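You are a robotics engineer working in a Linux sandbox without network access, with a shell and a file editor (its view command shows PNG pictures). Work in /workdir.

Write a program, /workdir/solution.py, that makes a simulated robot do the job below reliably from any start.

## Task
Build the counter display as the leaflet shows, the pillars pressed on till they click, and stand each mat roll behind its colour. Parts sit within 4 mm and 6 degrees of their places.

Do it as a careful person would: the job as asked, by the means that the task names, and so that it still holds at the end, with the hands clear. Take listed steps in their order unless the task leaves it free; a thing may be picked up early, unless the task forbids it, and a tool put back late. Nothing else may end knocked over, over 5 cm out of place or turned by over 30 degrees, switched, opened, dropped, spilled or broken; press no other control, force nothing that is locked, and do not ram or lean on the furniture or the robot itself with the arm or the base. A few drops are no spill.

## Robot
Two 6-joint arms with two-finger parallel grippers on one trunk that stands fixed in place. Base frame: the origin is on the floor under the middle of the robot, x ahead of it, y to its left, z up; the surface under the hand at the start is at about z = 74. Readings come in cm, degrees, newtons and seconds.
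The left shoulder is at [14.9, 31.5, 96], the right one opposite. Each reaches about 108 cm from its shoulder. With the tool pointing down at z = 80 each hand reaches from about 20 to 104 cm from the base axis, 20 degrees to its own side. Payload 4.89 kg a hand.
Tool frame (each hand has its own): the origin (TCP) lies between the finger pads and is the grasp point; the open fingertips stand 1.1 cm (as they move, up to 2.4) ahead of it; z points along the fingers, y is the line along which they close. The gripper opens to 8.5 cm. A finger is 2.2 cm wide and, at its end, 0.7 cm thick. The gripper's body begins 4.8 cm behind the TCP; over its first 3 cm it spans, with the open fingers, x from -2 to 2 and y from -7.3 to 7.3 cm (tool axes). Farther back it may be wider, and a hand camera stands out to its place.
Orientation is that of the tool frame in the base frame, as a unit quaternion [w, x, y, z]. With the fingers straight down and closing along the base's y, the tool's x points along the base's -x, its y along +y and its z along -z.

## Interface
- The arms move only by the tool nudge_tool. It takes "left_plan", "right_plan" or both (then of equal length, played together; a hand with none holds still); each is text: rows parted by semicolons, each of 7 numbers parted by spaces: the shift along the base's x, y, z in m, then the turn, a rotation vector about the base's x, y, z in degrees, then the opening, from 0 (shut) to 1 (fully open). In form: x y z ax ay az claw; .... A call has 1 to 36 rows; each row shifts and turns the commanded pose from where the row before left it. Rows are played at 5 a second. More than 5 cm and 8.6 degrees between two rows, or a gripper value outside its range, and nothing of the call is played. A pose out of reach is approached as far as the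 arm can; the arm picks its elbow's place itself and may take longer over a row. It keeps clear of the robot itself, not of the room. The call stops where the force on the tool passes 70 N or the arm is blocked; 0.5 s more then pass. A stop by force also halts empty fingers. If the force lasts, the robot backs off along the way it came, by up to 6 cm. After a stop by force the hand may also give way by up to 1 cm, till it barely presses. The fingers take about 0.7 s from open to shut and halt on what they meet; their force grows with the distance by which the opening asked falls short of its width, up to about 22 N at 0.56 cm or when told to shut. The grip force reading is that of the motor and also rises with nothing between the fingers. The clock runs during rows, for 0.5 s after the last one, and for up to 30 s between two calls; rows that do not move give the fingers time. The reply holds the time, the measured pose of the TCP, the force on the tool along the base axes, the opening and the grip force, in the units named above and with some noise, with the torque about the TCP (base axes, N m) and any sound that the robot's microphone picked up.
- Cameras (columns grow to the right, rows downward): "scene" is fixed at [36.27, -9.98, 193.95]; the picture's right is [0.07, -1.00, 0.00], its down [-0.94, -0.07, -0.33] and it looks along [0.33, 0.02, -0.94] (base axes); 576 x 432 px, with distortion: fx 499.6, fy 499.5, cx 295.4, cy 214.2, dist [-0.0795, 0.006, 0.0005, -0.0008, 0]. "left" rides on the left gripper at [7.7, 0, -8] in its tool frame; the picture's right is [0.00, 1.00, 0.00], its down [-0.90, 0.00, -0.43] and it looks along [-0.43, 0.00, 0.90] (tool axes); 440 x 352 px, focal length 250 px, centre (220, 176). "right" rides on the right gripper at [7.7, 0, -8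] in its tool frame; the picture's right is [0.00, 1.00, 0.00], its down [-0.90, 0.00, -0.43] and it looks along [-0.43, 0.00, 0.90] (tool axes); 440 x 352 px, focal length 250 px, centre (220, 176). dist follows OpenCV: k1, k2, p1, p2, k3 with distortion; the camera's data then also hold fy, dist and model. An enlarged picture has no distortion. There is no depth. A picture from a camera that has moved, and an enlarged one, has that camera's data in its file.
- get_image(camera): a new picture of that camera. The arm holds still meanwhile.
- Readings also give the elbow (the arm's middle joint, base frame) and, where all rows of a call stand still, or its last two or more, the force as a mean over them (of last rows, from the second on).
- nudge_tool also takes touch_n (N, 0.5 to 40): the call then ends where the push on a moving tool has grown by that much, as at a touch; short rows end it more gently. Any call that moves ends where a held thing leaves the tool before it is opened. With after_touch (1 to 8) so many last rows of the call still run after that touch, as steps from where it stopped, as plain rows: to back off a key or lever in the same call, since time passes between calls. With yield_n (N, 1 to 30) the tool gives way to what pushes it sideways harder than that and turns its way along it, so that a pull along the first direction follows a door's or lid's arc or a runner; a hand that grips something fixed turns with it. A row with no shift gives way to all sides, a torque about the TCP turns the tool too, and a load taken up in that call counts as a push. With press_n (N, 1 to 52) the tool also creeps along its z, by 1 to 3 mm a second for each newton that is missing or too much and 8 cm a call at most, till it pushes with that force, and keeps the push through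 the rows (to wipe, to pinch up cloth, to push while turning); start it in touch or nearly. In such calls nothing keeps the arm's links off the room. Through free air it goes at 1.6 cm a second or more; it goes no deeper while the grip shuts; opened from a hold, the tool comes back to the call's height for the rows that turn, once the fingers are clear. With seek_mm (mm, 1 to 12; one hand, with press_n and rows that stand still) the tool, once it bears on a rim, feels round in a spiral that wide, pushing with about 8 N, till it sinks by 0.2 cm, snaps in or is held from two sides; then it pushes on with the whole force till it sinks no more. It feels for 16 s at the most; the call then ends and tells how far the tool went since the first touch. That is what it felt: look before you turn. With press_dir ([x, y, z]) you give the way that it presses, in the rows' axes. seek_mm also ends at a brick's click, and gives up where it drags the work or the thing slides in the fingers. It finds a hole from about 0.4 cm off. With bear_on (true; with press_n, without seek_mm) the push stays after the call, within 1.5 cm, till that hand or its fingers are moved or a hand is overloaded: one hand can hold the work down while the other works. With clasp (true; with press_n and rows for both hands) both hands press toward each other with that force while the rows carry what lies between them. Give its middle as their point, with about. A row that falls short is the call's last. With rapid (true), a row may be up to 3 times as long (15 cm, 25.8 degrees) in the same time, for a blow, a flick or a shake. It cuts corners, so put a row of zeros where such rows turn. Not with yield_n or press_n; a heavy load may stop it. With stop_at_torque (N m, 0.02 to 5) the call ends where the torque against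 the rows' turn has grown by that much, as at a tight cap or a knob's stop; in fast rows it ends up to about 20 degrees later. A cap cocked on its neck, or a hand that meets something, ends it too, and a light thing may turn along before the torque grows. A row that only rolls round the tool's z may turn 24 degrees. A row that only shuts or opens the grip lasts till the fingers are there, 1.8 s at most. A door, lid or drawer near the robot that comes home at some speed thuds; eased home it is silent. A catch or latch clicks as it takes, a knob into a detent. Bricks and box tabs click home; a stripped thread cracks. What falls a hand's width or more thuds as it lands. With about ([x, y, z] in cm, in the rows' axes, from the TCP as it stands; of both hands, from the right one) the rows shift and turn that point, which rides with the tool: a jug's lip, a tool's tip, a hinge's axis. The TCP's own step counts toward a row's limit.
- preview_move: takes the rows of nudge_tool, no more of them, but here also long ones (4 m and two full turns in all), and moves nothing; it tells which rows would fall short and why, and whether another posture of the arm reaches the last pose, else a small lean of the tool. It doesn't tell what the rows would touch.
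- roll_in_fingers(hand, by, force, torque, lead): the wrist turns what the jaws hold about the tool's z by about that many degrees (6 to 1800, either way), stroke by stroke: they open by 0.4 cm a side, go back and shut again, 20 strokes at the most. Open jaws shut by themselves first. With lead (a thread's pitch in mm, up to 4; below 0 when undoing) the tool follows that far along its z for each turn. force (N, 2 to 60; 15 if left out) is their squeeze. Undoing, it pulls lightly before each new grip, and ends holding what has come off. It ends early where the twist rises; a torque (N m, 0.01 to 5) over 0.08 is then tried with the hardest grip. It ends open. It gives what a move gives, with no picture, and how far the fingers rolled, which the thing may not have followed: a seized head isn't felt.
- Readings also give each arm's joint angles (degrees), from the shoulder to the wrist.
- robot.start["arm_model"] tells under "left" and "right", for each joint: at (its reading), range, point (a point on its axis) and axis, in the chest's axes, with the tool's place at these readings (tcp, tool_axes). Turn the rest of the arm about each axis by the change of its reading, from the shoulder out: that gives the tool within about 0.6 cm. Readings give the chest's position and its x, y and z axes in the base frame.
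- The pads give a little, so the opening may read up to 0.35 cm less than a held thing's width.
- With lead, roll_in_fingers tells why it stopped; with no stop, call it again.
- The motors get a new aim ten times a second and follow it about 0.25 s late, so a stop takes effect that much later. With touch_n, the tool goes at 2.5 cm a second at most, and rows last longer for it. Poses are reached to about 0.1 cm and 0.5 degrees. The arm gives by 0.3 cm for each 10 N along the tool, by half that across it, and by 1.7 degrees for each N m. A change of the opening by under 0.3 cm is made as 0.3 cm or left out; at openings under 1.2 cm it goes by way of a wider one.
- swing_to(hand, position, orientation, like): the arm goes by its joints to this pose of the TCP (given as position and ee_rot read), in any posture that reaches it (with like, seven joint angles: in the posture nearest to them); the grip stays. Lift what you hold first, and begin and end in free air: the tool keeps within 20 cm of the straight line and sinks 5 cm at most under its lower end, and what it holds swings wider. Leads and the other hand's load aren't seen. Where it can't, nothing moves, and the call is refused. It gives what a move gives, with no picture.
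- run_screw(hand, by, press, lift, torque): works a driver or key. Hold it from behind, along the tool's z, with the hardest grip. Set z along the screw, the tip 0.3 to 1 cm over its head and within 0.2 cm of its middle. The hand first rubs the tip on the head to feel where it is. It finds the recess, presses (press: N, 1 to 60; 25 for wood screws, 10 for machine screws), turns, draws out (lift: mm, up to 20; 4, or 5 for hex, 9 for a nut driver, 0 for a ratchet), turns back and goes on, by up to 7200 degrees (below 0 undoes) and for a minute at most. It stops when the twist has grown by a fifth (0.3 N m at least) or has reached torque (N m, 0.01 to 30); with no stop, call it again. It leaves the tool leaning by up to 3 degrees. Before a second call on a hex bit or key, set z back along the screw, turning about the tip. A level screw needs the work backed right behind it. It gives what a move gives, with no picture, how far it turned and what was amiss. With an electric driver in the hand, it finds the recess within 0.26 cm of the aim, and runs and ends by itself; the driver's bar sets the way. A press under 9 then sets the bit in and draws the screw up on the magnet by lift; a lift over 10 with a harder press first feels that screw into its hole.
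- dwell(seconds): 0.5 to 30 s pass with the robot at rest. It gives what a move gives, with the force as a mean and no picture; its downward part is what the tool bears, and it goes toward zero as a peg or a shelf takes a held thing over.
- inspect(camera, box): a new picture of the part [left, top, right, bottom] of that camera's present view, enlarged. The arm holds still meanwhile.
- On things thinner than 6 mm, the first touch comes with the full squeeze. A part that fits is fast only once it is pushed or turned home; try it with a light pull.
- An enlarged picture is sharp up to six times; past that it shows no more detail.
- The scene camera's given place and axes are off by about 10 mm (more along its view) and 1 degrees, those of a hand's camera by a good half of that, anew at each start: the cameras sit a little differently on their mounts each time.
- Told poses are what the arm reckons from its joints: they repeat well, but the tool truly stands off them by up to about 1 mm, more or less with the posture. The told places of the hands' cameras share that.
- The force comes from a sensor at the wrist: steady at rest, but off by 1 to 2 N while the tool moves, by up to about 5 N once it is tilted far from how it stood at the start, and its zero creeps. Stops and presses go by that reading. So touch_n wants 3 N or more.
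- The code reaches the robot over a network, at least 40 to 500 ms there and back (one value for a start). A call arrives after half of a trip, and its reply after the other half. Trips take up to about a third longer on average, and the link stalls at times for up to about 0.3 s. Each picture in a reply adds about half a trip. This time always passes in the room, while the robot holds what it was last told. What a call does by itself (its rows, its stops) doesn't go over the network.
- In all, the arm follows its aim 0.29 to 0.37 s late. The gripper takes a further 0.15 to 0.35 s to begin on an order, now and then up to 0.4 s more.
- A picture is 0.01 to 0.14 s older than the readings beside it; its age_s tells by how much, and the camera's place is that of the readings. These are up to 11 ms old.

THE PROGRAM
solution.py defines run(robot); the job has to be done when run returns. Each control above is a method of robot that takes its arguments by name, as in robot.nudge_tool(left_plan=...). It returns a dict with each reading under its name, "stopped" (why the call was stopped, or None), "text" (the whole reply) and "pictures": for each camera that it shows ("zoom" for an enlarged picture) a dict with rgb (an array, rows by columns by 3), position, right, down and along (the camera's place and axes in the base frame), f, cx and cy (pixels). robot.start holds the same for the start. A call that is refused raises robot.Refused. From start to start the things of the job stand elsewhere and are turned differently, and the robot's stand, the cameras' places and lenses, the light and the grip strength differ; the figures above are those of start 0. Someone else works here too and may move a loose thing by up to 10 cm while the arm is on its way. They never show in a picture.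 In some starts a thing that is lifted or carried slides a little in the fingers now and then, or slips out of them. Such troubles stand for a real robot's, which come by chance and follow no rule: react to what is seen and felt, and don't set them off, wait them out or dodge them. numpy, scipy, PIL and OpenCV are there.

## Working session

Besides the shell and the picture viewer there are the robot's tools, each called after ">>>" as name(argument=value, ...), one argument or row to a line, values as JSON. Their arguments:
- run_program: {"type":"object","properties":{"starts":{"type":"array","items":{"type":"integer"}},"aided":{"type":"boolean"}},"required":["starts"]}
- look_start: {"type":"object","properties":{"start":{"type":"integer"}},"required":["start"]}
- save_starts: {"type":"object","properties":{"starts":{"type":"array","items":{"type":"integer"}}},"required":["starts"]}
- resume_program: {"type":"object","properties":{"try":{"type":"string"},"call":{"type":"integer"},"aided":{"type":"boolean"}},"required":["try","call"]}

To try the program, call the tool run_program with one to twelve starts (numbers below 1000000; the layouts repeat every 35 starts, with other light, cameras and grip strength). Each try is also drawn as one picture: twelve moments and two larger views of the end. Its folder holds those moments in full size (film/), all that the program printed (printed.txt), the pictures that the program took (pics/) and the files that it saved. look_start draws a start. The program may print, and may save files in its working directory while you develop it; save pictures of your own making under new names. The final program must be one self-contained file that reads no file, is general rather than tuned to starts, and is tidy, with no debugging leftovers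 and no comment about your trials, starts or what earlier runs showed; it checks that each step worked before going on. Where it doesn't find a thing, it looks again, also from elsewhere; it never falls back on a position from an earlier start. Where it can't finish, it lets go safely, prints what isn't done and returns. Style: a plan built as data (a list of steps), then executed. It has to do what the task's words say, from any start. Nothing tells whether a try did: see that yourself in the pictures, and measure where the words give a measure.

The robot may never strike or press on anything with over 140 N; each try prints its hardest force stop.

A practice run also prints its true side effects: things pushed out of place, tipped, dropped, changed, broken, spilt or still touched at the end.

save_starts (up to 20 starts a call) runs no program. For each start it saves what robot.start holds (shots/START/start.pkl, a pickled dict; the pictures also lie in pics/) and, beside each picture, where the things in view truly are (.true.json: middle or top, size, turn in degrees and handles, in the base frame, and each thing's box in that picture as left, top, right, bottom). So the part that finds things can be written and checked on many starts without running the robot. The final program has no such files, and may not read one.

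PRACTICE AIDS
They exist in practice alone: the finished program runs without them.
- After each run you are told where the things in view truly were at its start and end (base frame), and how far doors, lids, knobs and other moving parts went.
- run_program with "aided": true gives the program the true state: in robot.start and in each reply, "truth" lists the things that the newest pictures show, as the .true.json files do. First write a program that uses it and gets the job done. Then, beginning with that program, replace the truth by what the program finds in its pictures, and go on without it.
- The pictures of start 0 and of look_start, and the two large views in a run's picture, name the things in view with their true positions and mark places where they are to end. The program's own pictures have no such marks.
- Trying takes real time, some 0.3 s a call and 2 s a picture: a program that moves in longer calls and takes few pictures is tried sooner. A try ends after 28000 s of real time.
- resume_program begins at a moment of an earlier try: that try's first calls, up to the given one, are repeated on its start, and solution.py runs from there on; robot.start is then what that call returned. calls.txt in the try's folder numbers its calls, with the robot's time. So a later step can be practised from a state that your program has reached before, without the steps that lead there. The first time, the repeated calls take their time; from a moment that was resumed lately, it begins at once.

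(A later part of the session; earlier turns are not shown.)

>>> run_program(
  starts=[162,163,164,165,166,167,168,169,170,171,172,173],
  aided=true,
)

```text
start 162: the program ran to its end; ended at 657 s after 257 calls; force stops 0; side effects: none; picture: runs/056_start162/film.png
truly, at the start (base frame, cm): display base middle [80.7, 3.2, 75.5], turned 79.0 degrees; mat roll middle [70.6, 29.3, 82.1], turned 64.0 degrees; mat roll middle [65.2, 23.2, 82.1], turned 114.0 degrees; header card middle [98.0, 34.7, 83.1], turned -63.0 degrees; mat roll middle [64.4, 34.7, 82.1], turned -86.0 degrees; mat roll middle [71.0, 23.5, 82.1], turned 164.0 degrees; hole deck middle [82.4, -28.2, 75.3], turned -96.0 degrees; mat roll middle [70.2, 35.1, 82.1], turned -36.0 degrees; mat roll middle [64.8, 28.9, 82.1], turned 14.0 degrees; pillar middle [65.7, -4.2, 75.0], turned 155.0 degrees; pillar middle [63.4, -12.9, 77.5], turned -118.0 degrees; pillar middle [68.1, -16.7, 77.5], turned -104.0 degrees; pillar middle [69.9, -22.3, 77.5], turned -114.0 degrees; roll holder middle [67.7, 29.1, 75.6], turned -86.0 degrees
truly, at the end (base frame, cm): display base middle [80.6, 3.2, 75.5], turned 79.0 degrees; mat roll middle [77.9, -2.3, 82.7], turned -7.0 degrees; mat roll middle [83.6, -3.4, 82.7], turned 88.0 degrees; header card middle [75.0, 4.3, 90.1], turned -101.0 degrees; mat roll middle [79.0, 3.5, 82.7], turned -143.0 degrees; mat roll middle [84.8, 2.3, 82.7], turned -177.0 degrees; hole deck middle [80.6, 3.2, 83.3], turned 79.0 degrees; mat roll middle [80.1, 9.3, 82.7], turned -92.0 degrees; mat roll middle [85.9, 8.1, 82.7], turned -87.0 degrees; pillar middle [73.0, -5.9, 79.6], turned -161.0 degrees; pillar middle [88.2, 12.4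, 79.6], turned -99.0 degrees; pillar middle [77.0, 14.5, 79.6], turned -85.0 degrees; pillar middle [84.2, -8.1, 79.6], turned -109.0 degrees
The display is built.

start 163: the program ran to its end; ended at 628 s after 260 calls; force stops 0; side effects: none; picture: runs/056_start163/film.png
truly, at the start (base frame, cm): display base middle [88.8, -1.1, 75.5], turned -11.0 degrees; mat roll middle [77.9, 22.3, 82.1], turned 74.0 degrees; mat roll middle [73.7, 15.2, 82.1], turned 124.0 degrees; header card middle [95.2, 33.7, 83.1], turned -96.0 degrees; mat roll middle [70.9, 26.5, 82.1], turned -76.0 degrees; mat roll middle [79.3, 16.6, 82.1], turned 174.0 degrees; hole deck middle [91.7, -28.2, 75.3], turned -66.0 degrees; mat roll middle [76.5, 27.9, 82.1], turned -26.0 degrees; mat roll middle [72.3, 20.9, 82.1], turned 24.0 degrees; pillar middle [68.0, -17.8, 77.5], turned -79.0 degrees; pillar middle [76.0, -17.9, 77.5], turned -90.0 degrees; pillar middle [68.2, -26.3, 77.5], turned -60.0 degrees; pillar middle [73.9, -35.9, 75.0], turned -171.0 degrees; roll holder middle [75.1, 21.6, 75.6], turned -76.0 degrees
truly, at the end (base frame, cm): display base middle [88.8, -1.1, 75.5], turned -11.0 degrees; mat roll middle [83.5, 1.7, 82.7], turned 17.0 degrees; mat roll middle [82.4, -4.0, 82.7], turned 112.0 degrees; header card middle [90.0, 4.5, 90.1], turned 168.0 degrees; mat roll middle [88.1, -5.1, 82.7], turned -102.0 degrees; mat roll middle [89.1, 0.6, 82.7], turned 163.0 degrees; hole deck middle [88.9, -1.1, 83.3], turned -12.0 degrees; mat roll middle [94.9, -0.6, 82.7], turned 52.0 degrees; mat roll middle [93.7, -6.3, 82.7], turned -18.0 degrees; pillar middle [79.8, 6.6, 79.6], turned -60.0 degrees; pillar middle [100.1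, 2.5, 79.6], turned -87.0 degrees; pillar middle [97.9, -8.7, 79.6], turned -41.0 degrees; pillar middle [77.5, -4.6, 79.6], turned -57.0 degrees
The display is built.

start 164: the program ran to its end; ended at 609 s after 260 calls; force stops 0; side effects: none; picture: runs/056_start164/film.png
truly, at the start (base frame, cm): display base middle [80.2, 0.3, 75.5], turned -104.0 degrees; mat roll middle [83.0, 28.3, 82.1], turned 60.0 degrees; mat roll middle [77.1, 22.5, 82.1], turned 110.0 degrees; header card middle [96.4, 27.1, 83.1], turned -104.0 degrees; mat roll middle [77.2, 34.1, 82.1], turned -90.0 degrees; mat roll middle [82.9, 22.5, 82.1], turned 160.0 degrees; hole deck middle [87.3, -36.5, 75.3], turned 82.0 degrees; mat roll middle [83.0, 34.1, 82.1], turned -40.0 degrees; mat roll middle [77.2, 28.3, 82.1], turned 10.0 degrees; pillar middle [75.2, -16.6, 75.0], turned 12.0 degrees; pillar middle [75.0, -28.2, 77.5], turned -108.0 degrees; pillar middle [66.8, -13.7, 77.5], turned -109.0 degrees; pillar middle [63.6, -33.3, 75.0], turned 24.0 degrees
truly, at the end (base frame, cm): display base middle [80.2, 0.2, 75.5], turned -104.0 degrees; mat roll middle [77.6, 6.9, 82.7], turned 1.0 degrees; mat roll middle [83.1, 5.6, 82.7], turned 8.0 degrees; header card middle [85.6, -1.2, 90.1], turned 76.0 degrees; mat roll middle [81.8, -0.2, 82.7], turned -104.0 degrees; mat roll middle [76.1, 1.2, 82.7], turned 53.0 degrees; hole deck middle [80.1, 0.3, 83.3], turned -104.0 degrees; mat roll middle [80.3, -5.6, 82.7], turned 66.0 degrees; mat roll middle [74.6, -4.2, 82.7], turned -25.0 degrees; pillar middle [72.1, -8.4, 79.6], turned -165.0 degrees; pillar middle [77.2, 11.7, 79.6], turned -77.0 degrees; pillar middle [88.3, 8.9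, 79.6], turned -93.0 degrees; pillar middle [83.1, -11.3, 79.6], turned -164.0 degrees
The display is built.

start 165: the program ran to its end; ended at 590 s after 262 calls; force stops 0; side effects: none; picture: runs/056_start165/film.png
truly, at the start (base frame, cm): display base middle [88.5, 5.5, 75.5], turned -143.0 degrees; mat roll middle [83.0, 31.7, 82.1], turned 33.0 degrees; mat roll middle [75.2, 29.2, 82.1], turned 83.0 degrees; header card middle [101.8, 35.9, 83.1], turned -121.0 degrees; mat roll middle [80.4, 39.5, 82.1], turned -117.0 degrees; mat roll middle [80.3, 26.6, 82.1], turned 133.0 degrees; hole deck middle [94.1, -27.4, 75.3], turned 172.0 degrees; mat roll middle [85.6, 36.9, 82.1], turned -67.0 degrees; mat roll middle [77.8, 34.4, 82.1], turned -17.0 degrees; pillar middle [80.1, -10.9, 77.5], turned -120.0 degrees; pillar middle [77.8, -17.2, 77.5], turned -113.0 degrees; pillar middle [73.2, -16.4, 77.5], turned -69.0 degrees; pillar middle [76.2, -27.6, 75.0], turned 9.0 degrees; roll holder middle [80.4, 33.0, 75.6], turned -117.0 degrees
truly, at the end (base frame, cm): display base middle [88.5, 5.5, 75.5], turned -143.0 degrees; mat roll middle [90.6, 12.4, 82.7], turned -81.0 degrees; mat roll middle [94.2, 7.7, 82.7], turned 60.0 degrees; header card middle [91.9, 1.0, 90.1], turned -144.0 degrees; mat roll middle [86.0, 9.0, 82.7], turned -140.0 degrees; mat roll middle [89.4, 4.3, 82.7], turned 110.0 degrees; hole deck middle [88.5, 5.6, 83.3], turned -144.0 degrees; mat roll middle [81.2, 5.5, 82.7], turned -75.0 degrees; mat roll middle [84.7, 0.8, 82.7], turned -40.0 degrees; pillar middle [83.5, -5.2, 79.6], turned -114.0 degrees; pillar middle [93.4, 16.3, 79.6], turned -92.0 degrees; pillar middle [100.2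, 7.2, 79.6], turned -48.0 degrees; pillar middle [76.7, 3.9, 79.6], turned -157.0 degrees
The display is built.

start 166: the program ran to its end; ended at 629 s after 261 calls; force stops 0; side effects: none; picture: runs/056_start166/film.png
truly, at the start (base frame, cm): display base middle [83.1, -2.8, 75.5], turned 173.0 degrees; mat roll middle [74.2, 26.3, 82.1], turned 65.0 degrees; mat roll middle [68.9, 20.1, 82.1], turned 115.0 degrees; header card middle [86.1, 30.7, 83.1], turned -101.0 degrees; mat roll middle [68.0, 31.6, 82.1], turned -85.0 degrees; mat roll middle [74.7, 20.5, 82.1], turned 165.0 degrees; hole deck middle [86.4, -44.0, 75.3], turned 170.0 degrees; mat roll middle [73.8, 32.1, 82.1], turned -35.0 degrees; mat roll middle [68.5, 25.8, 82.1], turned 15.0 degrees; pillar middle [75.6, -20.0, 75.0], turned 88.0 degrees; pillar middle [67.2, -21.9, 75.0], turned 166.0 degrees; pillar middle [74.4, -29.4, 75.0], turned 56.0 degrees; pillar middle [62.5, -38.3, 75.0], turned -62.0 degrees; roll holder middle [71.3, 26.1, 75.6], turned -85.0 degrees; card holder middle [86.1, 30.7, 75.7], turned -101.0 degrees
truly, at the end (base frame, cm): display base middle [83.0, -2.8, 75.5], turned 172.0 degrees; mat roll middle [89.3, 0.6, 82.7], turned 132.0 degrees; mat roll middle [88.6, -5.2, 82.7], turned 93.0 degrees; header card middle [82.3, -8.4, 90.1], turned 173.0 degrees; mat roll middle [83.7, 1.3, 82.7], turned -93.0 degrees; mat roll middle [82.8, -4.3, 82.7], turned 142.0 degrees; hole deck middle [83.1, -2.8, 83.3], turned 173.0 degrees; mat roll middle [77.9, 2.2, 82.7], turned -88.0 degrees; mat roll middle [77.1, -3.6, 82.7], turned -8.0 degrees; pillar middle [92.6, -9.8, 79.6], turned -171.0 degrees; pillar middle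 [72.0, -7.1, 79.6], turned 156.0 degrees; pillar middle [73.5, 4.2, 79.6], turned -158.0 degrees
The display is built.

start 167: the program ran to its end; ended at 597 s after 248 calls; force stops 0; side effects: none; picture: runs/056_start167/film.png
truly, at the start (base frame, cm): display base middle [81.8, -0.3, 75.5], turned 178.0 degrees; mat roll middle [74.7, 22.0, 82.1], turned 48.0 degrees; mat roll middle [67.9, 17.5, 82.1], turned 98.0 degrees; header card middle [89.3, 32.3, 83.1], turned -78.0 degrees; mat roll middle [70.2, 28.9, 82.1], turned -102.0 degrees; mat roll middle [73.6, 16.3, 82.1], turned 148.0 degrees; hole deck middle [83.6, -39.2, 75.3], turned 91.0 degrees; mat roll middle [75.9, 27.7, 82.1], turned -52.0 degrees; mat roll middle [69.0, 23.2, 82.1], turned -2.0 degrees; pillar middle [71.3, -20.3, 77.5], turned -122.0 degrees; pillar middle [61.2, -9.0, 77.5], turned -77.0 degrees; pillar middle [78.8, -14.4, 77.5], turned -78.0 degrees; pillar middle [68.4, -27.2, 77.5], turned -79.0 degrees; roll holder middle [71.9, 22.6, 75.6], turned -102.0 degrees
truly, at the end (base frame, cm): display base middle [81.8, -0.3, 75.5], turned 178.0 degrees; mat roll middle [87.7, 3.6, 82.7], turned -114.0 degrees; mat roll middle [87.6, -2.0, 82.7], turned 82.0 degrees; header card middle [81.7, -6.1, 90.1], turned -2.0 degrees; mat roll middle [81.8, 3.9, 82.7], turned -88.0 degrees; mat roll middle [81.8, -1.9, 82.7], turned 131.0 degrees; hole deck middle [81.8, -0.3, 83.3], turned 178.0 degrees; mat roll middle [75.9, -1.6, 82.7], turned -68.0 degrees; mat roll middle [76.1, 4.1, 82.7], turned -48.0 degrees; pillar middle [71.2, -5.7, 79.6], turned -124.0 degrees; pillar middle [71.6, 5.7, 79.6], turned -64.0 degrees; pillar middle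 [92.0, -6.4, 79.6], turned -65.0 degrees
The display is built.

start 168: the program ran to its end; ended at 695 s after 319 calls; force stops 0; side effects: none; picture: runs/056_start168/film.png
truly, at the start (base frame, cm): display base middle [83.6, 3.1, 75.5], turned -1.0 degrees; mat roll middle [83.6, 30.7, 82.1], turned 78.0 degrees; mat roll middle [79.8, 23.4, 82.1], turned 128.0 degrees; header card middle [95.2, 35.4, 83.1], turned -92.0 degrees; mat roll middle [76.3, 34.4, 82.1], turned -72.0 degrees; mat roll middle [85.4, 25.1, 82.1], turned 178.0 degrees; hole deck middle [89.1, -28.7, 75.3], turned -87.0 degrees; mat roll middle [81.8, 36.2, 82.1], turned -22.0 degrees; mat roll middle [78.1, 28.9, 82.1], turned 28.0 degrees; pillar middle [80.7, -11.8, 75.0], turned 150.0 degrees; pillar middle [69.7, -16.0, 75.0], turned 3.0 degrees; pillar middle [74.7, -24.1, 77.5], turned -89.0 degrees; pillar middle [73.9, -35.4, 75.0], turned -24.0 degrees
truly, at the end (base frame, cm): display base middle [83.6, 3.1, 75.5], turned -1.0 degrees; mat roll middle [77.6, -1.0, 82.7], turned 63.0 degrees; mat roll middle [77.7, 4.7, 82.7], turned 82.0 degrees; header card middle [83.6, 8.8, 90.1], turned 179.0 degrees; mat roll middle [83.4, -1.1, 82.7], turned -87.0 degrees; mat roll middle [83.5, 4.7, 82.7], turned 72.0 degrees; hole deck middle [83.5, 3.1, 83.3], turned -1.0 degrees; mat roll middle [89.2, -1.1, 82.7], turned 82.0 degrees; mat roll middle [89.3, 4.7, 82.7], turned 12.0 degrees; pillar middle [73.1, -2.5, 79.6], turned -165.0 degrees; pillar middle [73.3, 8.9, 79.6], turned -39.0 degrees; pillar middle [94.0, 8.7, 79.6], turned -74.0 degrees; pillar middle [93.9, -2.7, 79.6], turned -166.0 degrees
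pillar 3 on its stud: the pillar is not where it was
The display is built.

start 169: the program ran to its end; ended at 521 s after 185 calls; force stops 0; side effects: none; picture: runs/056_start169/film.png
truly, at the start (base frame, cm): display base middle [87.7, 11.2, 75.5], turned 1.0 degrees; mat roll middle [86.7, 33.7, 82.1], turned 47.0 degrees; mat roll middle [79.8, 29.3, 82.1], turned 97.0 degrees; header card middle [109.2, 33.9, 83.1], turned -105.0 degrees; mat roll middle [82.4, 40.6, 82.1], turned -103.0 degrees; mat roll middle [85.4, 28.0, 82.1], turned 147.0 degrees; hole deck middle [94.9, -24.7, 75.3], turned 175.0 degrees; mat roll middle [88.1, 39.3, 82.1], turned -53.0 degrees; mat roll middle [81.1, 35.0, 82.1], turned -3.0 degrees; pillar middle [79.6, -6.8, 75.0], turned 172.0 degrees; pillar middle [76.1, -14.1, 75.0], turned 154.0 degrees; pillar middle [78.7, -21.0, 77.5], turned -128.0 degrees; pillar middle [77.2, -27.7, 77.5], turned -114.0 degrees; roll holder middle [83.9, 34.3, 75.6], turned -103.0 degrees
truly, at the end (base frame, cm): display base middle [87.7, 11.3, 75.5], turned 1.0 degrees; mat roll middle [86.7, 33.7, 82.1], turned 47.0 degrees; mat roll middle [79.8, 29.3, 82.1], turned 97.0 degrees; header card middle [109.2, 33.9, 83.1], turned -105.0 degrees; mat roll middle [82.4, 40.6, 82.1], turned -103.0 degrees; mat roll middle [85.4, 28.0, 82.1], turned 147.0 degrees; hole deck middle [84.1, -10.1, 75.3], turned 0.0 degrees; mat roll middle [88.1, 39.3, 82.1], turned -53.0 degrees; mat roll middle [81.1, 35.0, 82.1], turned -3.0 degrees; pillar middle [77.4, 5.3, 79.6], turned -148.0 degrees; pillar middle [77.2, 16.7, 79.6], turned -148.0 degrees; pillar middle [98.0, 17.2, 79.6], turned -112.0 degrees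; pillar middle [98.2, 5.8, 79.6], turned -98.0 degrees
the deck on the pillars: the deck is not where it was
the deck on the pillars: the deck is not where it was
the deck on the pillars: the deck is not where it was
the deck on the pillars: the deck is not where it was
the deck on the pillars: the deck is not where it was
gave up on the deck on the pillars
Not done: the deck on the pillars, the front purple roll, the back purple roll, the front pink roll, the back pink roll, the front red roll, the back red roll, the header card in its slot

start 170: the program ran to its end; ended at 653 s after 292 calls; force stops 0; side effects: none; picture: runs/056_start170/film.png
truly, at the start (base frame, cm): display base middle [83.6, 4.6, 75.5], turned -90.0 degrees; mat roll middle [79.3, 33.0, 82.1], turned 27.0 degrees; mat roll middle [71.3, 31.3, 82.1], turned 77.0 degrees; header card middle [104.5, 31.7, 83.1], turned -87.0 degrees; mat roll middle [77.5, 41.0, 82.1], turned -123.0 degrees; mat roll middle [76.2, 28.1, 82.1], turned 127.0 degrees; hole deck middle [89.8, -25.5, 75.3], turned 15.0 degrees; mat roll middle [82.4, 37.9, 82.1], turned -73.0 degrees; mat roll middle [74.4, 36.1, 82.1], turned -23.0 degrees; pillar middle [70.3, -7.1, 75.0], turned -85.0 degrees; pillar middle [73.0, -14.6, 77.5], turned -120.0 degrees; pillar middle [68.5, -16.4, 77.5], turned -77.0 degrees; pillar middle [69.4, -31.4, 77.5], turned -59.0 degrees; roll holder middle [76.9, 34.6, 75.6], turned -123.0 degrees
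truly, at the end (base frame, cm): display base middle [83.6, 4.6, 75.5], turned -90.0 degrees; mat roll middle [79.5, 10.4, 82.7], turned -22.0 degrees; mat roll middle [85.4, 10.3, 82.7], turned 33.0 degrees; header card middle [89.4, 4.5, 90.1], turned -91.0 degrees; mat roll middle [85.2, 4.5, 82.7], turned -177.0 degrees; mat roll middle [79.6, 4.6, 82.7], turned 67.0 degrees; hole deck middle [83.7, 4.5, 83.3], turned -90.0 degrees; mat roll middle [79.4, -1.3, 82.7], turned -133.0 degrees; mat roll middle [85.2, -1.2, 82.7], turned -53.0 degrees; pillar middle [77.8, -5.8, 79.6], turned -164.0 degrees; pillar middle [89.2, -5.9, 79.6], turned -120.0 degrees; pillar middle [89.4, 14.9, 79.6], turned -78.0 degrees; pillar middle [78.0, 15.0, 79.6], turned -30.0 degrees
the back pink roll: the pink roll has slipped out of the fingers
The display is built.

start 171: the program ran to its end; ended at 674 s after 269 calls; force stops 0; side effects: none; picture: runs/056_start171/film.png
truly, at the start (base frame, cm): display base middle [81.0, 11.3, 75.5], turned 102.0 degrees; mat roll middle [72.2, 37.2, 82.1], turned 51.0 degrees; mat roll middle [65.5, 32.4, 82.1], turned 101.0 degrees; header card middle [84.8, 43.2, 83.1], turned -102.0 degrees; mat roll middle [67.3, 43.9, 82.1], turned -99.0 degrees; mat roll middle [71.3, 31.5, 82.1], turned 151.0 degrees; hole deck middle [84.4, -19.7, 75.3], turned 73.0 degrees; mat roll middle [73.1, 43.0, 82.1], turned -49.0 degrees; mat roll middle [66.4, 38.1, 82.1], turned 1.0 degrees; pillar middle [64.3, -4.0, 75.0], turned -146.0 degrees; pillar middle [63.9, -10.7, 77.5], turned -94.0 degrees; pillar middle [61.5, -14.6, 77.5], turned -70.0 degrees; pillar middle [66.7, -18.0, 75.0], turned -73.0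 degrees; roll holder middle [69.3, 37.7, 75.6], turned -99.0 degrees; card holder middle [84.8, 43.2, 75.7], turned -102.0 degrees
truly, at the end (base frame, cm): display base middle [81.0, 11.4, 75.5], turned 102.0 degrees; mat roll middle [80.6, 5.5, 82.7], turned -87.0 degrees; mat roll middle [86.3, 6.7, 82.7], turned 52.0 degrees; header card middle [75.4, 10.2, 90.1], turned 102.0 degrees; mat roll middle [79.6, 11.0, 82.7], turned 169.0 degrees; mat roll middle [85.1, 12.2, 82.7], turned 73.0 degrees; hole deck middle [81.0, 11.4, 83.3], turned 102.0 degrees; mat roll middle [83.9, 18.0, 82.7], turned -98.0 degrees; mat roll middle [78.2, 16.8, 82.7], turned -47.0 degrees; pillar middle [77.5, 0.0, 79.6], turned 162.0 degrees; pillar middle [88.6, 2.3, 79.6], turned -58.0 degrees; pillar middle [73.3, 20.4, 79.6], turned -137.0 degrees
The display is built.

start 172: the program ran to its end; ended at 607 s after 255 calls; force stops 0; side effects: none; picture: runs/056_start172/film.png
truly, at the start (base frame, cm): display base middle [83.7, -0.6, 75.5], turned -95.0 degrees; mat roll middle [89.5, 23.7, 82.1], turned 50.0 degrees; mat roll middle [82.8, 19.0, 82.1], turned 100.0 degrees; header card middle [102.1, 24.0, 83.1], turned -76.0 degrees; mat roll middle [84.7, 30.4, 82.1], turned -100.0 degrees; mat roll middle [88.5, 18.0, 82.1], turned 150.0 degrees; hole deck middle [92.5, -29.7, 75.3], turned -173.0 degrees; mat roll middle [90.4, 29.4, 82.1], turned -50.0 degrees; mat roll middle [83.7, 24.7, 82.1], turned 0.0 degrees; pillar middle [85.8, -16.7, 77.5], turned -73.0 degrees; pillar middle [77.2, -17.7, 77.5], turned -86.0 degrees; pillar middle [71.8, -24.5, 77.5], turned -75.0 degrees; pillar middle [75.6, -33.4, 77.5], turned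 -123.0 degrees
truly, at the end (base frame, cm): display base middle [83.6, -0.6, 75.5], turned -95.0 degrees; mat roll middle [79.8, 5.5, 82.7], turned 0.0 degrees; mat roll middle [85.6, 5.0, 82.7], turned 20.0 degrees; header card middle [89.2, -1.2, 90.1], turned -95.0 degrees; mat roll middle [85.0, -0.8, 82.7], turned 150.0 degrees; mat roll middle [79.3, -0.2, 82.7], turned 56.0 degrees; hole deck middle [83.5, -0.6, 83.3], turned -95.0 degrees; mat roll middle [84.5, -6.5, 82.7], turned -25.0 degrees; mat roll middle [78.8, -6.0, 82.7], turned -20.0 degrees; pillar middle [76.9, -10.4, 79.6], turned -78.0 degrees; pillar middle [90.2, 9.2, 79.6], turned -31.0 degrees; pillar middle [78.9, 10.3, 79.6], turned -50.0 degrees; pillar middle [88.3, -11.5, 79.6], turned -113.0 degrees
The display is built.

start 173: the program ran to its end; ended at 737 s after 310 calls; force stops 0; side effects: none; picture: runs/056_start173/film.png
truly, at the start (base frame, cm): display base middle [83.8, -6.7, 75.5], turned -180.0 degrees; mat roll middle [79.1, 17.3, 82.1], turned 57.0 degrees; mat roll middle [73.0, 11.8, 82.1], turned 107.0 degrees; header card middle [95.6, 24.6, 83.1], turned -86.0 degrees; mat roll middle [73.6, 23.4, 82.1], turned -93.0 degrees; mat roll middle [78.8, 11.5, 82.1], turned 157.0 degrees; hole deck middle [93.4, -36.3, 75.3], turned -89.0 degrees; mat roll middle [79.4, 23.1, 82.1], turned -43.0 degrees; mat roll middle [73.3, 17.6, 82.1], turned 7.0 degrees; pillar middle [75.6, -19.5, 75.0], turned 7.0 degrees; pillar middle [68.9, -18.2, 77.5], turned -118.0 degrees; pillar middle [79.0, -36.2, 77.5], turned -80.0 degrees; pillar middle [74.4, -29.3, 75.0], turned -13.0 degrees
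truly, at the end (base frame, cm): display base middle [83.7, -6.7, 75.5], turned -180.0 degrees; mat roll middle [89.3, -2.4, 82.7], turned 57.0 degrees; mat roll middle [89.3, -8.2, 82.7], turned 78.0 degrees; header card middle [83.7, -12.5, 90.1], turned 1.0 degrees; mat roll middle [83.6, -2.4, 82.7], turned -93.0 degrees; mat roll middle [83.7, -8.3, 82.7], turned 142.0 degrees; hole deck middle [83.6, -6.8, 83.3], turned -179.0 degrees; mat roll middle [77.8, -2.5, 82.7], turned -88.0 degrees; mat roll middle [77.8, -8.4, 82.7], turned -7.0 degrees; pillar middle [73.3, -12.5, 79.6], turned -163.0 degrees; pillar middle [94.0, -0.9, 79.6], turned -117.0 degrees; pillar middle [94.1, -12.3, 79.6], turned -64.0 degrees; pillar middle [73.2, -1.1, 79.6], turned -163.0 degrees
the deck on the pillars: the deck has slipped out of the fingers
The display is built.
```

```bash
cd /workdir && python3 sm.py 056; awk '/STEP the deck/,0' runs/056_start169/log.txt | cut -c1-240
```

```text
start162 P1:L15 P2:L15 P3:L15 P4:R45 do:R0 fr:R20 fp:R20 fp:L20 br:L20 bp:L20 bp:L20 hc:L20(slid0.7/1) 657.1s  | pill0.10/0x4 deck0.00/0x1 roll0.13/0x6 card0.01/0x1 
start163 P1:L30 P2:R30 P3:L15 P4:R-60 do:R30 fp:R20 bp:L30 fp:R20 bp:R20 fr:R20 br:L20 hc:L20 627.9s  | pill0.18/0x4 deck0.10/0x1 roll0.16/0x6 card0.11/0x1 
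start164 P1:L15 P2:R15 P3:R45 P4:R65 do:R-0 bp:L20 bp:L20 br:L20 fp:L20 fp:L20 fr:L20 hc:L-55 609.3s  | pill0.13/0x4 deck0.14/0x1 roll0.24/0x6 card0.13/0x1 
start165 P1:L30(seek) P2:L15 P3:L15 P4:R65 do:R-15 br:L20 bp:L20 fr:L20 bp:L20 fp:L20 fp:L20 hc:L55 589.4s  | pill0.17/0x4 deck0.10/0x1 roll0.20/0x6 card0.06/0x1 
start166 P1:R45 P2:R45 P3:R45 P4:L45 do:R-0 br:R20 fr:L20 bp:L20 fp:L20 bp:L20 fp:L20 hc:L20 629.4s  | pill0.15/0x4 deck0.10/0x1 roll0.13/0x6 card0.10/0x1 
start167 P1:L15 P2:R15 P3:L15 P4:L15 do:R-0 br:R20 fr:L20 bp:R20 fp:L20 bp:L20 fp:L20 hc:L20 597.4s  | pill0.08/0x4 deck0.00/0x1 roll0.15/0x6 card0.14/0x1 
start168 P1:L15 P2:R45 P3:R55x0(! the pillar is not where it was) P3:R45 P4:R45 do:R15x4 fp:L20 bp:L20 fp:L20 bp:L20 fr:L20 br:L20 hc:L0 694.6s  | pill0.14/0x4 deck0.10/0x1 roll0.16/0x6 card0.10/0x1 
start169 P1:L15 P2:L30 P3:R45 P4:R45 do:R-0L0x0(moved ! the deck is not where it was) do:L15x0(! the deck is not where it was) do:L0x0(! the deck is not where it was) do:L0x0(! the deck is not where it was) do:L30x0(! the deck is not where it was) 521.2s  | pill0.13/0x4 deck23.13/0x1 roll25.22/0x6 card28.31/0x1 
start170 P1:L15 P2:R15 P3:R15 P4:R45 do:R0L45(moved) bp:L20 bp:L20 bp:x0 br:L20 fp:L20 fp:L20 fr:L20 hc:L55 652.7s  | pill0.15/0x4 deck0.14/0x1 roll0.22/0x6 card0.14/0x1 
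start171 P1:L15(seek) P2:L15 P3:R45 P4:L45 do:R0 fr:L20 fp:L20 br:L20 fp:L20 bp:L20 bp:L20 hc:L0 674.0s  | pill0.18/0x4 deck0.00/0x1 roll0.18/0x6 card0.03/0x1 
start172 P1:L15 P2:R15 P3:R15(seek) P4:R15 do:R-15 bp:L20 bp:L20 br:L20 fp:L20 fp:L20 fr:L20 hc:L55 606.5s  | pill0.14/0x4 deck0.10/0x1 roll0.20/0x6 card0.13/0x1 
start173 P1:R30 P2:R15 P3:R55 P4:R65 do:R-0x0(DRAG) do:R-15 br:R20 fr:R20 bp:R20 fp:L20 bp:R20 fp:L20 hc:L40 736.8s  | pill0.15/0x4 deck0.14/0x1 roll0.22/0x6 card0.10/0x1 
 255.1 #103 STEP the deck on the pillars
 260.4 #104    PICK deck right grip 21 tilt -0 at [94.93 -24.85 74] cost 0.0
 260.4 #105     settle deck True pic 26 moved [-.05 .39 0] sup 0.89 err [-.02 .23 0] yaw 0.2 tilt 0.0/0
 264.6 #107     . r 5 None   p [94.42, -30.16, 77.25] F [-0.3, 0.2, 0.1] gap 3.76
 278.1 #113     . r 8 None   p [83.98, -4.29, 78.98] F [0.0, 0.2, -1.2] gap 1.48
 280.1 #114     . r 4    p [83.93, -4.22, 77.18] F [-0.6, 0.0, 0.6] gap 1.48
 285.0 #117    set_down -> 
 285.0 #117   move_over -> 
 297.9 #119   PICK deck left grip 20 tilt 0 at [84.03 -9.98 74.22] cost 0.2
 297.9 #120    settle deck False pic 28 moved [0 0 0] sup 0.66 err [-.08 .12 .22] yaw 0.2 tilt 0.3/0
 297.9 #120    !! pick_up Trouble the deck is not where it was
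 297.9 #120 free_hands -> 
 339.5 #134  LOCATE True base* 0.94 pill* 0.86 pill* 0.88 pill* 0.86 pill* 0.89 deck 0.99 leaf 0.95 card 0.85 red  0.73 pink 0.76 purp 0.63 red  0.69 pink 0.74 purp 0.70 roll 0.90
 339.5 #134 STEP the deck on the pillars
 352.0 #135   PICK deck left grip 22 tilt 15 at [84.02 -10.03 74.22] cost 0.1
 352.0 #136    settle deck False pic 35 moved [0 0 0] sup 0.65 err [-.09 .07 .22] yaw 0.2 tilt 0.3/0
 352.0 #136    !! pick_up Trouble the deck is not where it was
 352.0 #136 free_hands -> 
 393.0 #150  LOCATE True base* 0.94 pill* 0.90 pill* 0.87 pill* 0.86 pill* 0.86 deck 0.99 leaf 0.95 card 0.86 red  0.69 pink 0.75 purp 0.63 red  0.69 pink 0.75 purp 0.69 roll 0.90
 393.0 #150 STEP the deck on the pillars
 405.9 #151   PICK deck left grip 20 tilt 0 at [84.01 -10.06 74.22] cost 0.3
 405.9 #152    settle deck False pic 42 moved [0 0 0] sup 0.69 err [-.09 .04 .22] yaw 0.2 tilt 0.3/0
 405.9 #152    !! pick_up Trouble the deck is not where it was
 405.9 #152 free_hands -> 
 447.5 #166  LOCATE True base* 0.95 pill* 0.87 pill* 0.90 pill* 0.87 pill* 0.88 deck 0.99 leaf 0.95 card 0.87 red  0.69 pink 0.76 purp 0.61 red  0.69 pink 0.76 purp 0.69 roll 0.89
 447.5 #166 STEP the deck on the pillars
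 460.2 #167   PICK deck left grip 6 tilt 0 at [84.01 -10.07 74.22] cost 0.1
 460.2 #168    settle deck False pic 49 moved [0 0 0] sup 0.56 err [-.10 .03 .22] yaw 0.1 tilt 0.3/0
 460.2 #168    !! pick_up Trouble the deck is not where it was
 460.2 #168 free_hands -> 
 501.7 #182  LOCATE True base* 0.94 pill* 0.89 pill* 0.88 pill* 0.86 pill* 0.86 deck 0.98 leaf 0.95 card 0.86 red  0.67 pink 0.77 purp 0.60 red  0.68 pink 0.76 purp 0.70 roll 0.90
 501.7 #182 STEP the deck on the pillars
 514.5 #183   PICK deck left grip 24 tilt 30 at [84.02 -10.06 74.22] cost 0.1
 514.5 #184    settle deck False pic 56 moved [0 0 0] sup 0.59 err [-.08 .04 .22] yaw 0.2 tilt 0.3/0
 514.5 #184    !! pick_up Trouble the deck is not where it was
 514.5 #184 free_hands -> 
 521.2 #185 FINAL card 28.31/0 deck 23.13/0 pill 0.05/0 pill 0.05/0 pill 0.13/0 pill 0.13/0 roll 12.71/0 roll 14.06/0 roll 18.23/0 roll 19.62/0 roll 23.81/0 roll 25.22/0
 521.2 #185 END real 514s cpu 94s pics 57
```

```bash
cd /workdir && wc -l src/*.py && cat src/p1_geometry.py src/p2_things.py
```

```text
  162 src/p1_geometry.py
  135 src/p2_things.py
  520 src/p3_vision.py
  387 src/p4_motion.py
  224 src/p5_cell.py
  707 src/p6_job.py
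 2135 total
"""Builds the counter display: pillars, deck, mat rolls, header card.

Lengths are in cm, angles in degrees, poses are 4 x 4 matrices in the base frame.
"""
from copy import copy
from dataclasses import dataclass, replace
from itertools import product

import cv2
import numpy as np
from scipy.ndimage import gaussian_filter, map_coordinates
from scipy.spatial.distance import cdist
from scipy.spatial.transform import Rotation


class Trouble(Exception):
    """Something did not go as planned; the step looks again and tries anew."""


# ---------------------------------------------------------------- poses

def shift(x=0.0, y=0.0, z=0.0):
    pose = np.eye(4)
    pose[:3, 3] = x, y, z
    return pose


def turn(x=0.0, y=0.0, z=0.0):
    pose = np.eye(4)
    pose[:3, :3] = cv2.Rodrigues(np.radians([float(x), float(y), float(z)]))[0]
    return pose


def offset(six):
    return shift(*six[:3]) @ turn(*six[3:])


def apply(pose, points):
    return np.asarray(points, float) @ pose[:3, :3].T + pose[:3, 3]


def placed(pose, position):
    pose = pose.copy()
    pose[:3, 3] = position
    return pose


def turn_between(a, b):
    return Rotation.from_matrix(b[:3, :3] @ a[:3, :3].T).as_rotvec(degrees=True)


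def distance(a, b):
    return np.linalg.norm(a[:3, 3] - b[:3, 3])


def yaw_of(pose):
    return np.degrees(np.arctan2(pose[1, 0], pose[0, 0]))


def straight(a, b, step=2.0, sweep=6.0):
    """The poses after a, up to b, on the straight way."""
    way, angle = b[:3, 3] - a[:3, 3], turn_between(a, b)
    count = int(max(1, np.ceil(np.linalg.norm(way) / step), np.ceil(np.linalg.norm(angle) / sweep)))
    return [placed(turn(*angle * k / count) @ a, a[:3, 3] + way * k / count)
            for k in range(1, count + 1)]


inv = np.linalg.inv
UP = np.array([0.0, 0.0, 1.0])
DOWN = turn(y=180)


def pointing(heading, tilt, roll=0.0):
    """The tool with its fingers down, leaning by tilt towards heading."""
    return turn(z=heading) @ turn(y=-tilt) @ DOWN @ turn(z=roll)


# ---------------------------------------------------------------- the robot's shape

SHOULDER = np.array([6.0, -42.0, 96.0])
UPPER_ARM, FOREARM, WRIST_SIDE, WRIST_LINK, HAND_LENGTH = 42.5, 39.2, 13.4, 10.0, 24.2
JOINT_LOW = np.array([-150.0, -80.0, 9.0, -60.0, 14.0, -171.0])
JOINT_HIGH = np.array([150.0, 108.0, 155.0, 265.0, 166.0, 171.0])
MIRROR = {"right": np.eye(4), "left": np.diag([1.0, -1.0, 1.0, 1.0])}
FULL_GAP = 8.5
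CAMERA = shift(7.7, 0, -8) @ turn(y=-25.47) @ turn(z=90)


def solve_arm(side, tools):
    """Joint angles (NaN where out of reach) and the elbow and wrist points for tool poses."""
    mirror = MIRROR[side]
    tools = mirror @ np.reshape(tools, (-1, 4, 4)) @ mirror
    x, z = tools[:, :3, 0], tools[:, :3, 2]
    wrist = tools[:, :3, 3] - HAND_LENGTH * z - SHOULDER
    radius = np.hypot(wrist[:, 0], wrist[:, 1])
    heading = np.arctan2(wrist[:, 1], wrist[:, 0]) - np.arcsin(np.minimum(WRIST_SIDE / radius, 1))
    ahead = np.column_stack([np.cos(heading), np.sin(heading), 0 * heading])
    inward = np.cross(UP, ahead)
    pitch = np.arctan2((z * ahead).sum(1), -z[:, 2])
    link = np.cos(pitch)[:, None] * ahead + np.sin(pitch)[:, None] * UP
    knuckle = wrist - WRIST_LINK * link
    out, up = (knuckle * ahead).sum(1), knuckle[:, 2]
    cosine = (out ** 2 + up ** 2 - UPPER_ARM ** 2 - FOREARM ** 2) / (2 * UPPER_ARM * FOREARM)
    bend = np.arccos(np.clip(cosine, -1, 1))
    lift = np.arctan2(out, up) - np.arctan2(FOREARM * np.sin(bend), UPPER_ARM + FOREARM * np.cos(bend))
    swing = np.arccos(np.clip((z * inward).sum(1), -1, 1))
    roll = np.arctan2(-(np.cross(link, x) * z).sum(1), -(link * x).sum(1))
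    joints = np.degrees(np.column_stack([heading, lift, bend, pitch + lift + bend, swing, roll]))
    joints[((joints < JOINT_LOW) | (joints > JOINT_HIGH)).any(1)] = np.nan
    elbow = UPPER_ARM * (np.sin(lift)[:, None] * ahead + np.cos(lift)[:, None] * UP)
    points = np.stack([elbow, knuckle - WRIST_SIDE * inward, knuckle, wrist], 1) + SHOULDER
    return joints, points @ mirror[:3, :3]


def tool_at(side, joints):
    heading, lift, bend, wrist, swing, roll = joints
    tool = (shift(*SHOULDER) @ turn(z=heading) @ turn(y=lift) @ shift(z=UPPER_ARM)
            @ turn(y=bend) @ shift(0, WRIST_SIDE, FOREARM) @ turn(y=-wrist) @ shift(WRIST_LINK)
            @ turn(x=90 - swing) @ DOWN @ turn(z=roll) @ shift(z=HAND_LENGTH))
    return MIRROR[side] @ tool @ MIRROR[side]


def reachable(side, tools):
    return np.isfinite(solve_arm(side, tools)[0][:, 0])


def fingertip(gap):
    """How far the fingertips stand ahead of the TCP."""
    return np.sqrt(5.72 ** 2 - (gap / 2 - 0.6) ** 2) - 3.29


def hand_balls(gap):
    """The hand as balls (x, y, z, radius) in the tool frame."""
    tip, pad = fingertip(gap), gap / 2
    finger = [(x, pad + y, tip, 0.0) for x in (-1.1, 0, 1.1) for y in (0, 0.7)]
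    finger += [(x, pad + 0.65, tip - back, 0.65) for x in (-0.5, 0.5) for back in (1.0, 1.9, 2.8, 3.7)]
    joint = np.array([pad + 2.1, tip - 4.9])
    elbow = np.array([5.3 + 0.15 * gap, -6.2 - 0.25 * gap])
    links = [(pad + 1.0, tip - 4.5), joint, (2 * joint + elbow) / 3, (joint + 2 * elbow) / 3, elbow]
    finger += [(x, y, z, 1.0) for x in (-0.9, 0.9) for y, z in links]
    finger += [(0, 1.2, -6.7, 1.9), (0, 2.6, -8.8, 1.9), (-4.2, 0.7, -9.3, 1.5)]
    body = [(2.7 * np.cos(a), 2.7 * np.sin(a), -11.3, 1.3) for a in np.arange(8) * np.pi / 4]
    body += [(0, 0, z, 4.1) for z in (-14.0, -17.0, -20.5, -24.0, -26.5)]
    body += [(8.1, 0, -9.9, 2.1), (5.2, 0, -11.4, 1.0)]
    finger = np.array(finger, float)
    return np.vstack([finger, finger * [1, -1, 1, 1], body])


def arm_balls(side, tools, carried):
    """Centres (one set for each pose) and radii of the balls that cover arm, hand and load."""
    tools = np.reshape(tools, (-1, 4, 4))
    elbow, first, second, third = solve_arm(side, tools)[1].transpose(1, 0, 2)
    links = [elbow + (first - elbow) * k for k in np.linspace(0.2, 1.0, 8)]
    links += [first + (second - first) * k for k in (-0.15, 0.35, 0.7, 1.0)]
    links += [second + (third - second) * k for k in (-0.25, 0.5)]
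    inward, shoulder = second - first, apply(MIRROR[side], SHOULDER)
    upper = [shoulder + (elbow - shoulder) * k + inward for k in (0.4, 0.6, 0.8)]
    upper += [elbow + inward * k for k in (0, 0.6, 1.2)]
    hand = carried[:, :3] @ tools[:, :3, :3].transpose(0, 2, 1) + tools[:, None, :3, 3]
    return (np.concatenate([hand, np.stack(links + upper, 1)], 1),
            np.r_[carried[:, 3], [4.8] * len(links), [6.5] * len(upper)])



# ---------------------------------------------------------------- the things

TABLE_TOP = 74.0
TABLE, FLOOR, WHITE, DARK, WOOD, RED, PINK, PURPLE = (1 << bit for bit in range(8))
GAUDY = RED | PINK | PURPLE


@dataclass
class Solid:
    """A box, or a rod along z. Where it has colours, its outline is looked for in pictures."""
    pose: np.ndarray
    half: np.ndarray
    colours: int
    is_rod: bool = False
    taper: float = 1.0

    def corners(self):
        x, y, z = self.half
        if self.is_rod:
            rim = circle(32) * self.half
        else:
            rim = np.array([(x, y, 0), (-x, y, 0), (-x, -y, 0), (x, -y, 0)])
        return apply(self.pose, np.vstack([rim - z * UP, self.taper * rim + z * UP]))

    def gap(self, points):
        """The signed distance of points from the surface."""
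        local = np.abs((points - self.pose[:3, 3]) @ self.pose[:3, :3])
        if self.is_rod:
            local[..., 0], local[..., 1] = np.hypot(local[..., 0], local[..., 1]), 0
        over = local - self.half
        return np.linalg.norm(np.maximum(over, 0), axis=-1) + np.minimum(over.max(-1), 0)

    def entry(self, eye, points, margin):
        """Where the rays from the eye (0) through points (1) enter; infinite where they miss."""
        size = np.maximum(self.half + margin, 1e-4)
        start = (eye - self.pose[:3, 3]) @ self.pose[:3, :3] / size
        way = (points - eye) @ self.pose[:3, :3] / size + 1e-9
        planes = np.stack([(sign - start) / way for sign in (-1, 1)])
        near, far = planes.min(0).max(1), planes.max(0).min(1)
        if self.is_rod:
            square = (way[:, :2] ** 2).sum(1)
            closest = -(way[:, :2] @ start[:2]) / square
            miss = ((start[:2] + closest[:, None] * way[:, :2]) ** 2).sum(1)
            chord = np.sqrt(np.maximum(1 - miss, 0) / square)
            near, far = np.maximum(near, closest - chord), np.minimum(far, closest + chord)
        return np.where((near < far) & (far > 0), near, np.inf)

    def balls(self):
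        radius = self.half.min()
        axes = [np.linspace(-h, h, int(np.ceil(h)) + 1) for h in self.half - radius]
        centres = apply(self.pose, np.stack(np.meshgrid(*axes), -1).reshape(-1, 3))
        return np.column_stack([centres, np.full(len(centres), radius)])


def circle(count):
    angles = np.arange(count) * 2 * np.pi / count
    return np.column_stack([np.cos(angles), np.sin(angles), 0 * angles])


def block(length, width, low, high, colours=0, y=0.0):
    return Solid(shift(0, y, (low + high) / 2), np.array([length, width, high - low]) / 2, colours)


def rod(radius, low, high, colours=0, x=0.0, y=0.0):
    half = np.array([radius, radius, (high - low) / 2])
    return Solid(shift(x, y, (low + high) / 2), half, colours, True)


def mat_roll(colour):
    """A mat roll: its ends and its label have its colour, the bands between them are white or grey."""
    return [rod(1.6, 0, 15), rod(1.6, 0.15, 1.1, colour), rod(1.6, 1.1, 3.35, WHITE | DARK),
            rod(1.6, 3.95, 11, colour), rod(1.6, 11.65, 13.9, WHITE | DARK), rod(1.6, 13.9, 14.85, colour)]


def leaf(side, colours=0):
    """One of the two boards of the leaflet's stand."""
    return Solid(shift(0, 4.75 * side, 13.25) @ turn(x=20 * side), np.array([21, 0.15, 14.1]), colours)


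# Each thing's origin is the middle of its underside; its front is towards -y.
STUDS = [(x, y) for x in (-10.4, 10.4) for y in (-5.7, 5.7)]
COLUMNS = {"red roll": -5.8, "pink roll": 0.0, "purple roll": 5.8}
ROWS = (-4.2, 1.6)
RECESSES = [(x, y) for x in COLUMNS.values() for y in ROWS]
SLOT = 5.7
CARD_PLACE = shift(0, SLOT, 8.6)
TAGS = [Solid(shift(x, -7.5, 1.04), np.array([2.33, 0.01, 0.68]), GAUDY) for x in COLUMNS.values()]
SHAPES = {
    "base": [block(24, 15, 0, 2), block(24, 15, 1.99, 2, WHITE)] + TAGS
    + [rod(0.4, 2, 3, 0, *at) for at in STUDS],
    "pillar": [rod(0.98, 0, 6, DARK), rod(0.49, 6, 6.8, DARK),
               replace(rod(0.49, 6.8, 7.1, DARK), taper=0.6)],
    "deck": [block(24, 15, 0, 0.6, WOOD), block(18.1, 1.5, 0.6, 2.6, WOOD, SLOT)],
    "card": [block(17, 0.4, 0, 15, WHITE | RED | PINK)]
    + [block(16.87, 0.02, 10.48, 14.93, RED | PINK, y) for y in (-0.2, 0.2)],
    "roll holder": [block(19, 12.8, 0, 3.2, WOOD)],
    "card holder": [block(20, 7, 0, 1.6), block(18.1, 1.5, 1.6, 3.4)],
    "table": [block(300, 300, -30, 0)],
    "unseen": [block(140, 70, 0, 17), block(140, 30, 0, 27, 0, 28)],
    "leaflet": [leaf(-1, WHITE), leaf(1), block(41, 18.5, 0, 0.4)],
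    **{kind: mat_roll(colour) for kind, colour in zip(COLUMNS, (RED, PINK, PURPLE))},
}
HOLES = {"deck": [rod(1.78, 0, 0.45, WOOD, *at) for at in RECESSES]}


@dataclass(eq=False)
class Thing:
    kind: str
    pose: np.ndarray
    squeeze: float = 1.0  # a roll gives between the fingers

    def solids(self, shapes=SHAPES):
        return [replace(solid, pose=self.pose @ solid.pose, half=solid.half * (1, self.squeeze, 1))
                for solid in shapes.get(self.kind, [])]

    def corners(self):
        return np.vstack([solid.corners() for solid in self.solids()])

    def is_rod(self):
        return SHAPES[self.kind][0].is_rod

    def is_lying(self):
        return abs(self.pose[2, 2]) < 0.5

    def middle(self):
        return self.solids()[0].pose[:3, 3]

    def gap(self, points):
        return np.min([solid.gap(points) for solid in self.solids()], axis=0)


THE_TABLE = Thing("table", shift(90, 0, TABLE_TOP))
UNSEEN = Thing("unseen", shift(90, 0, TABLE_TOP) @ turn(z=-90))  # where things may stand before a look
```

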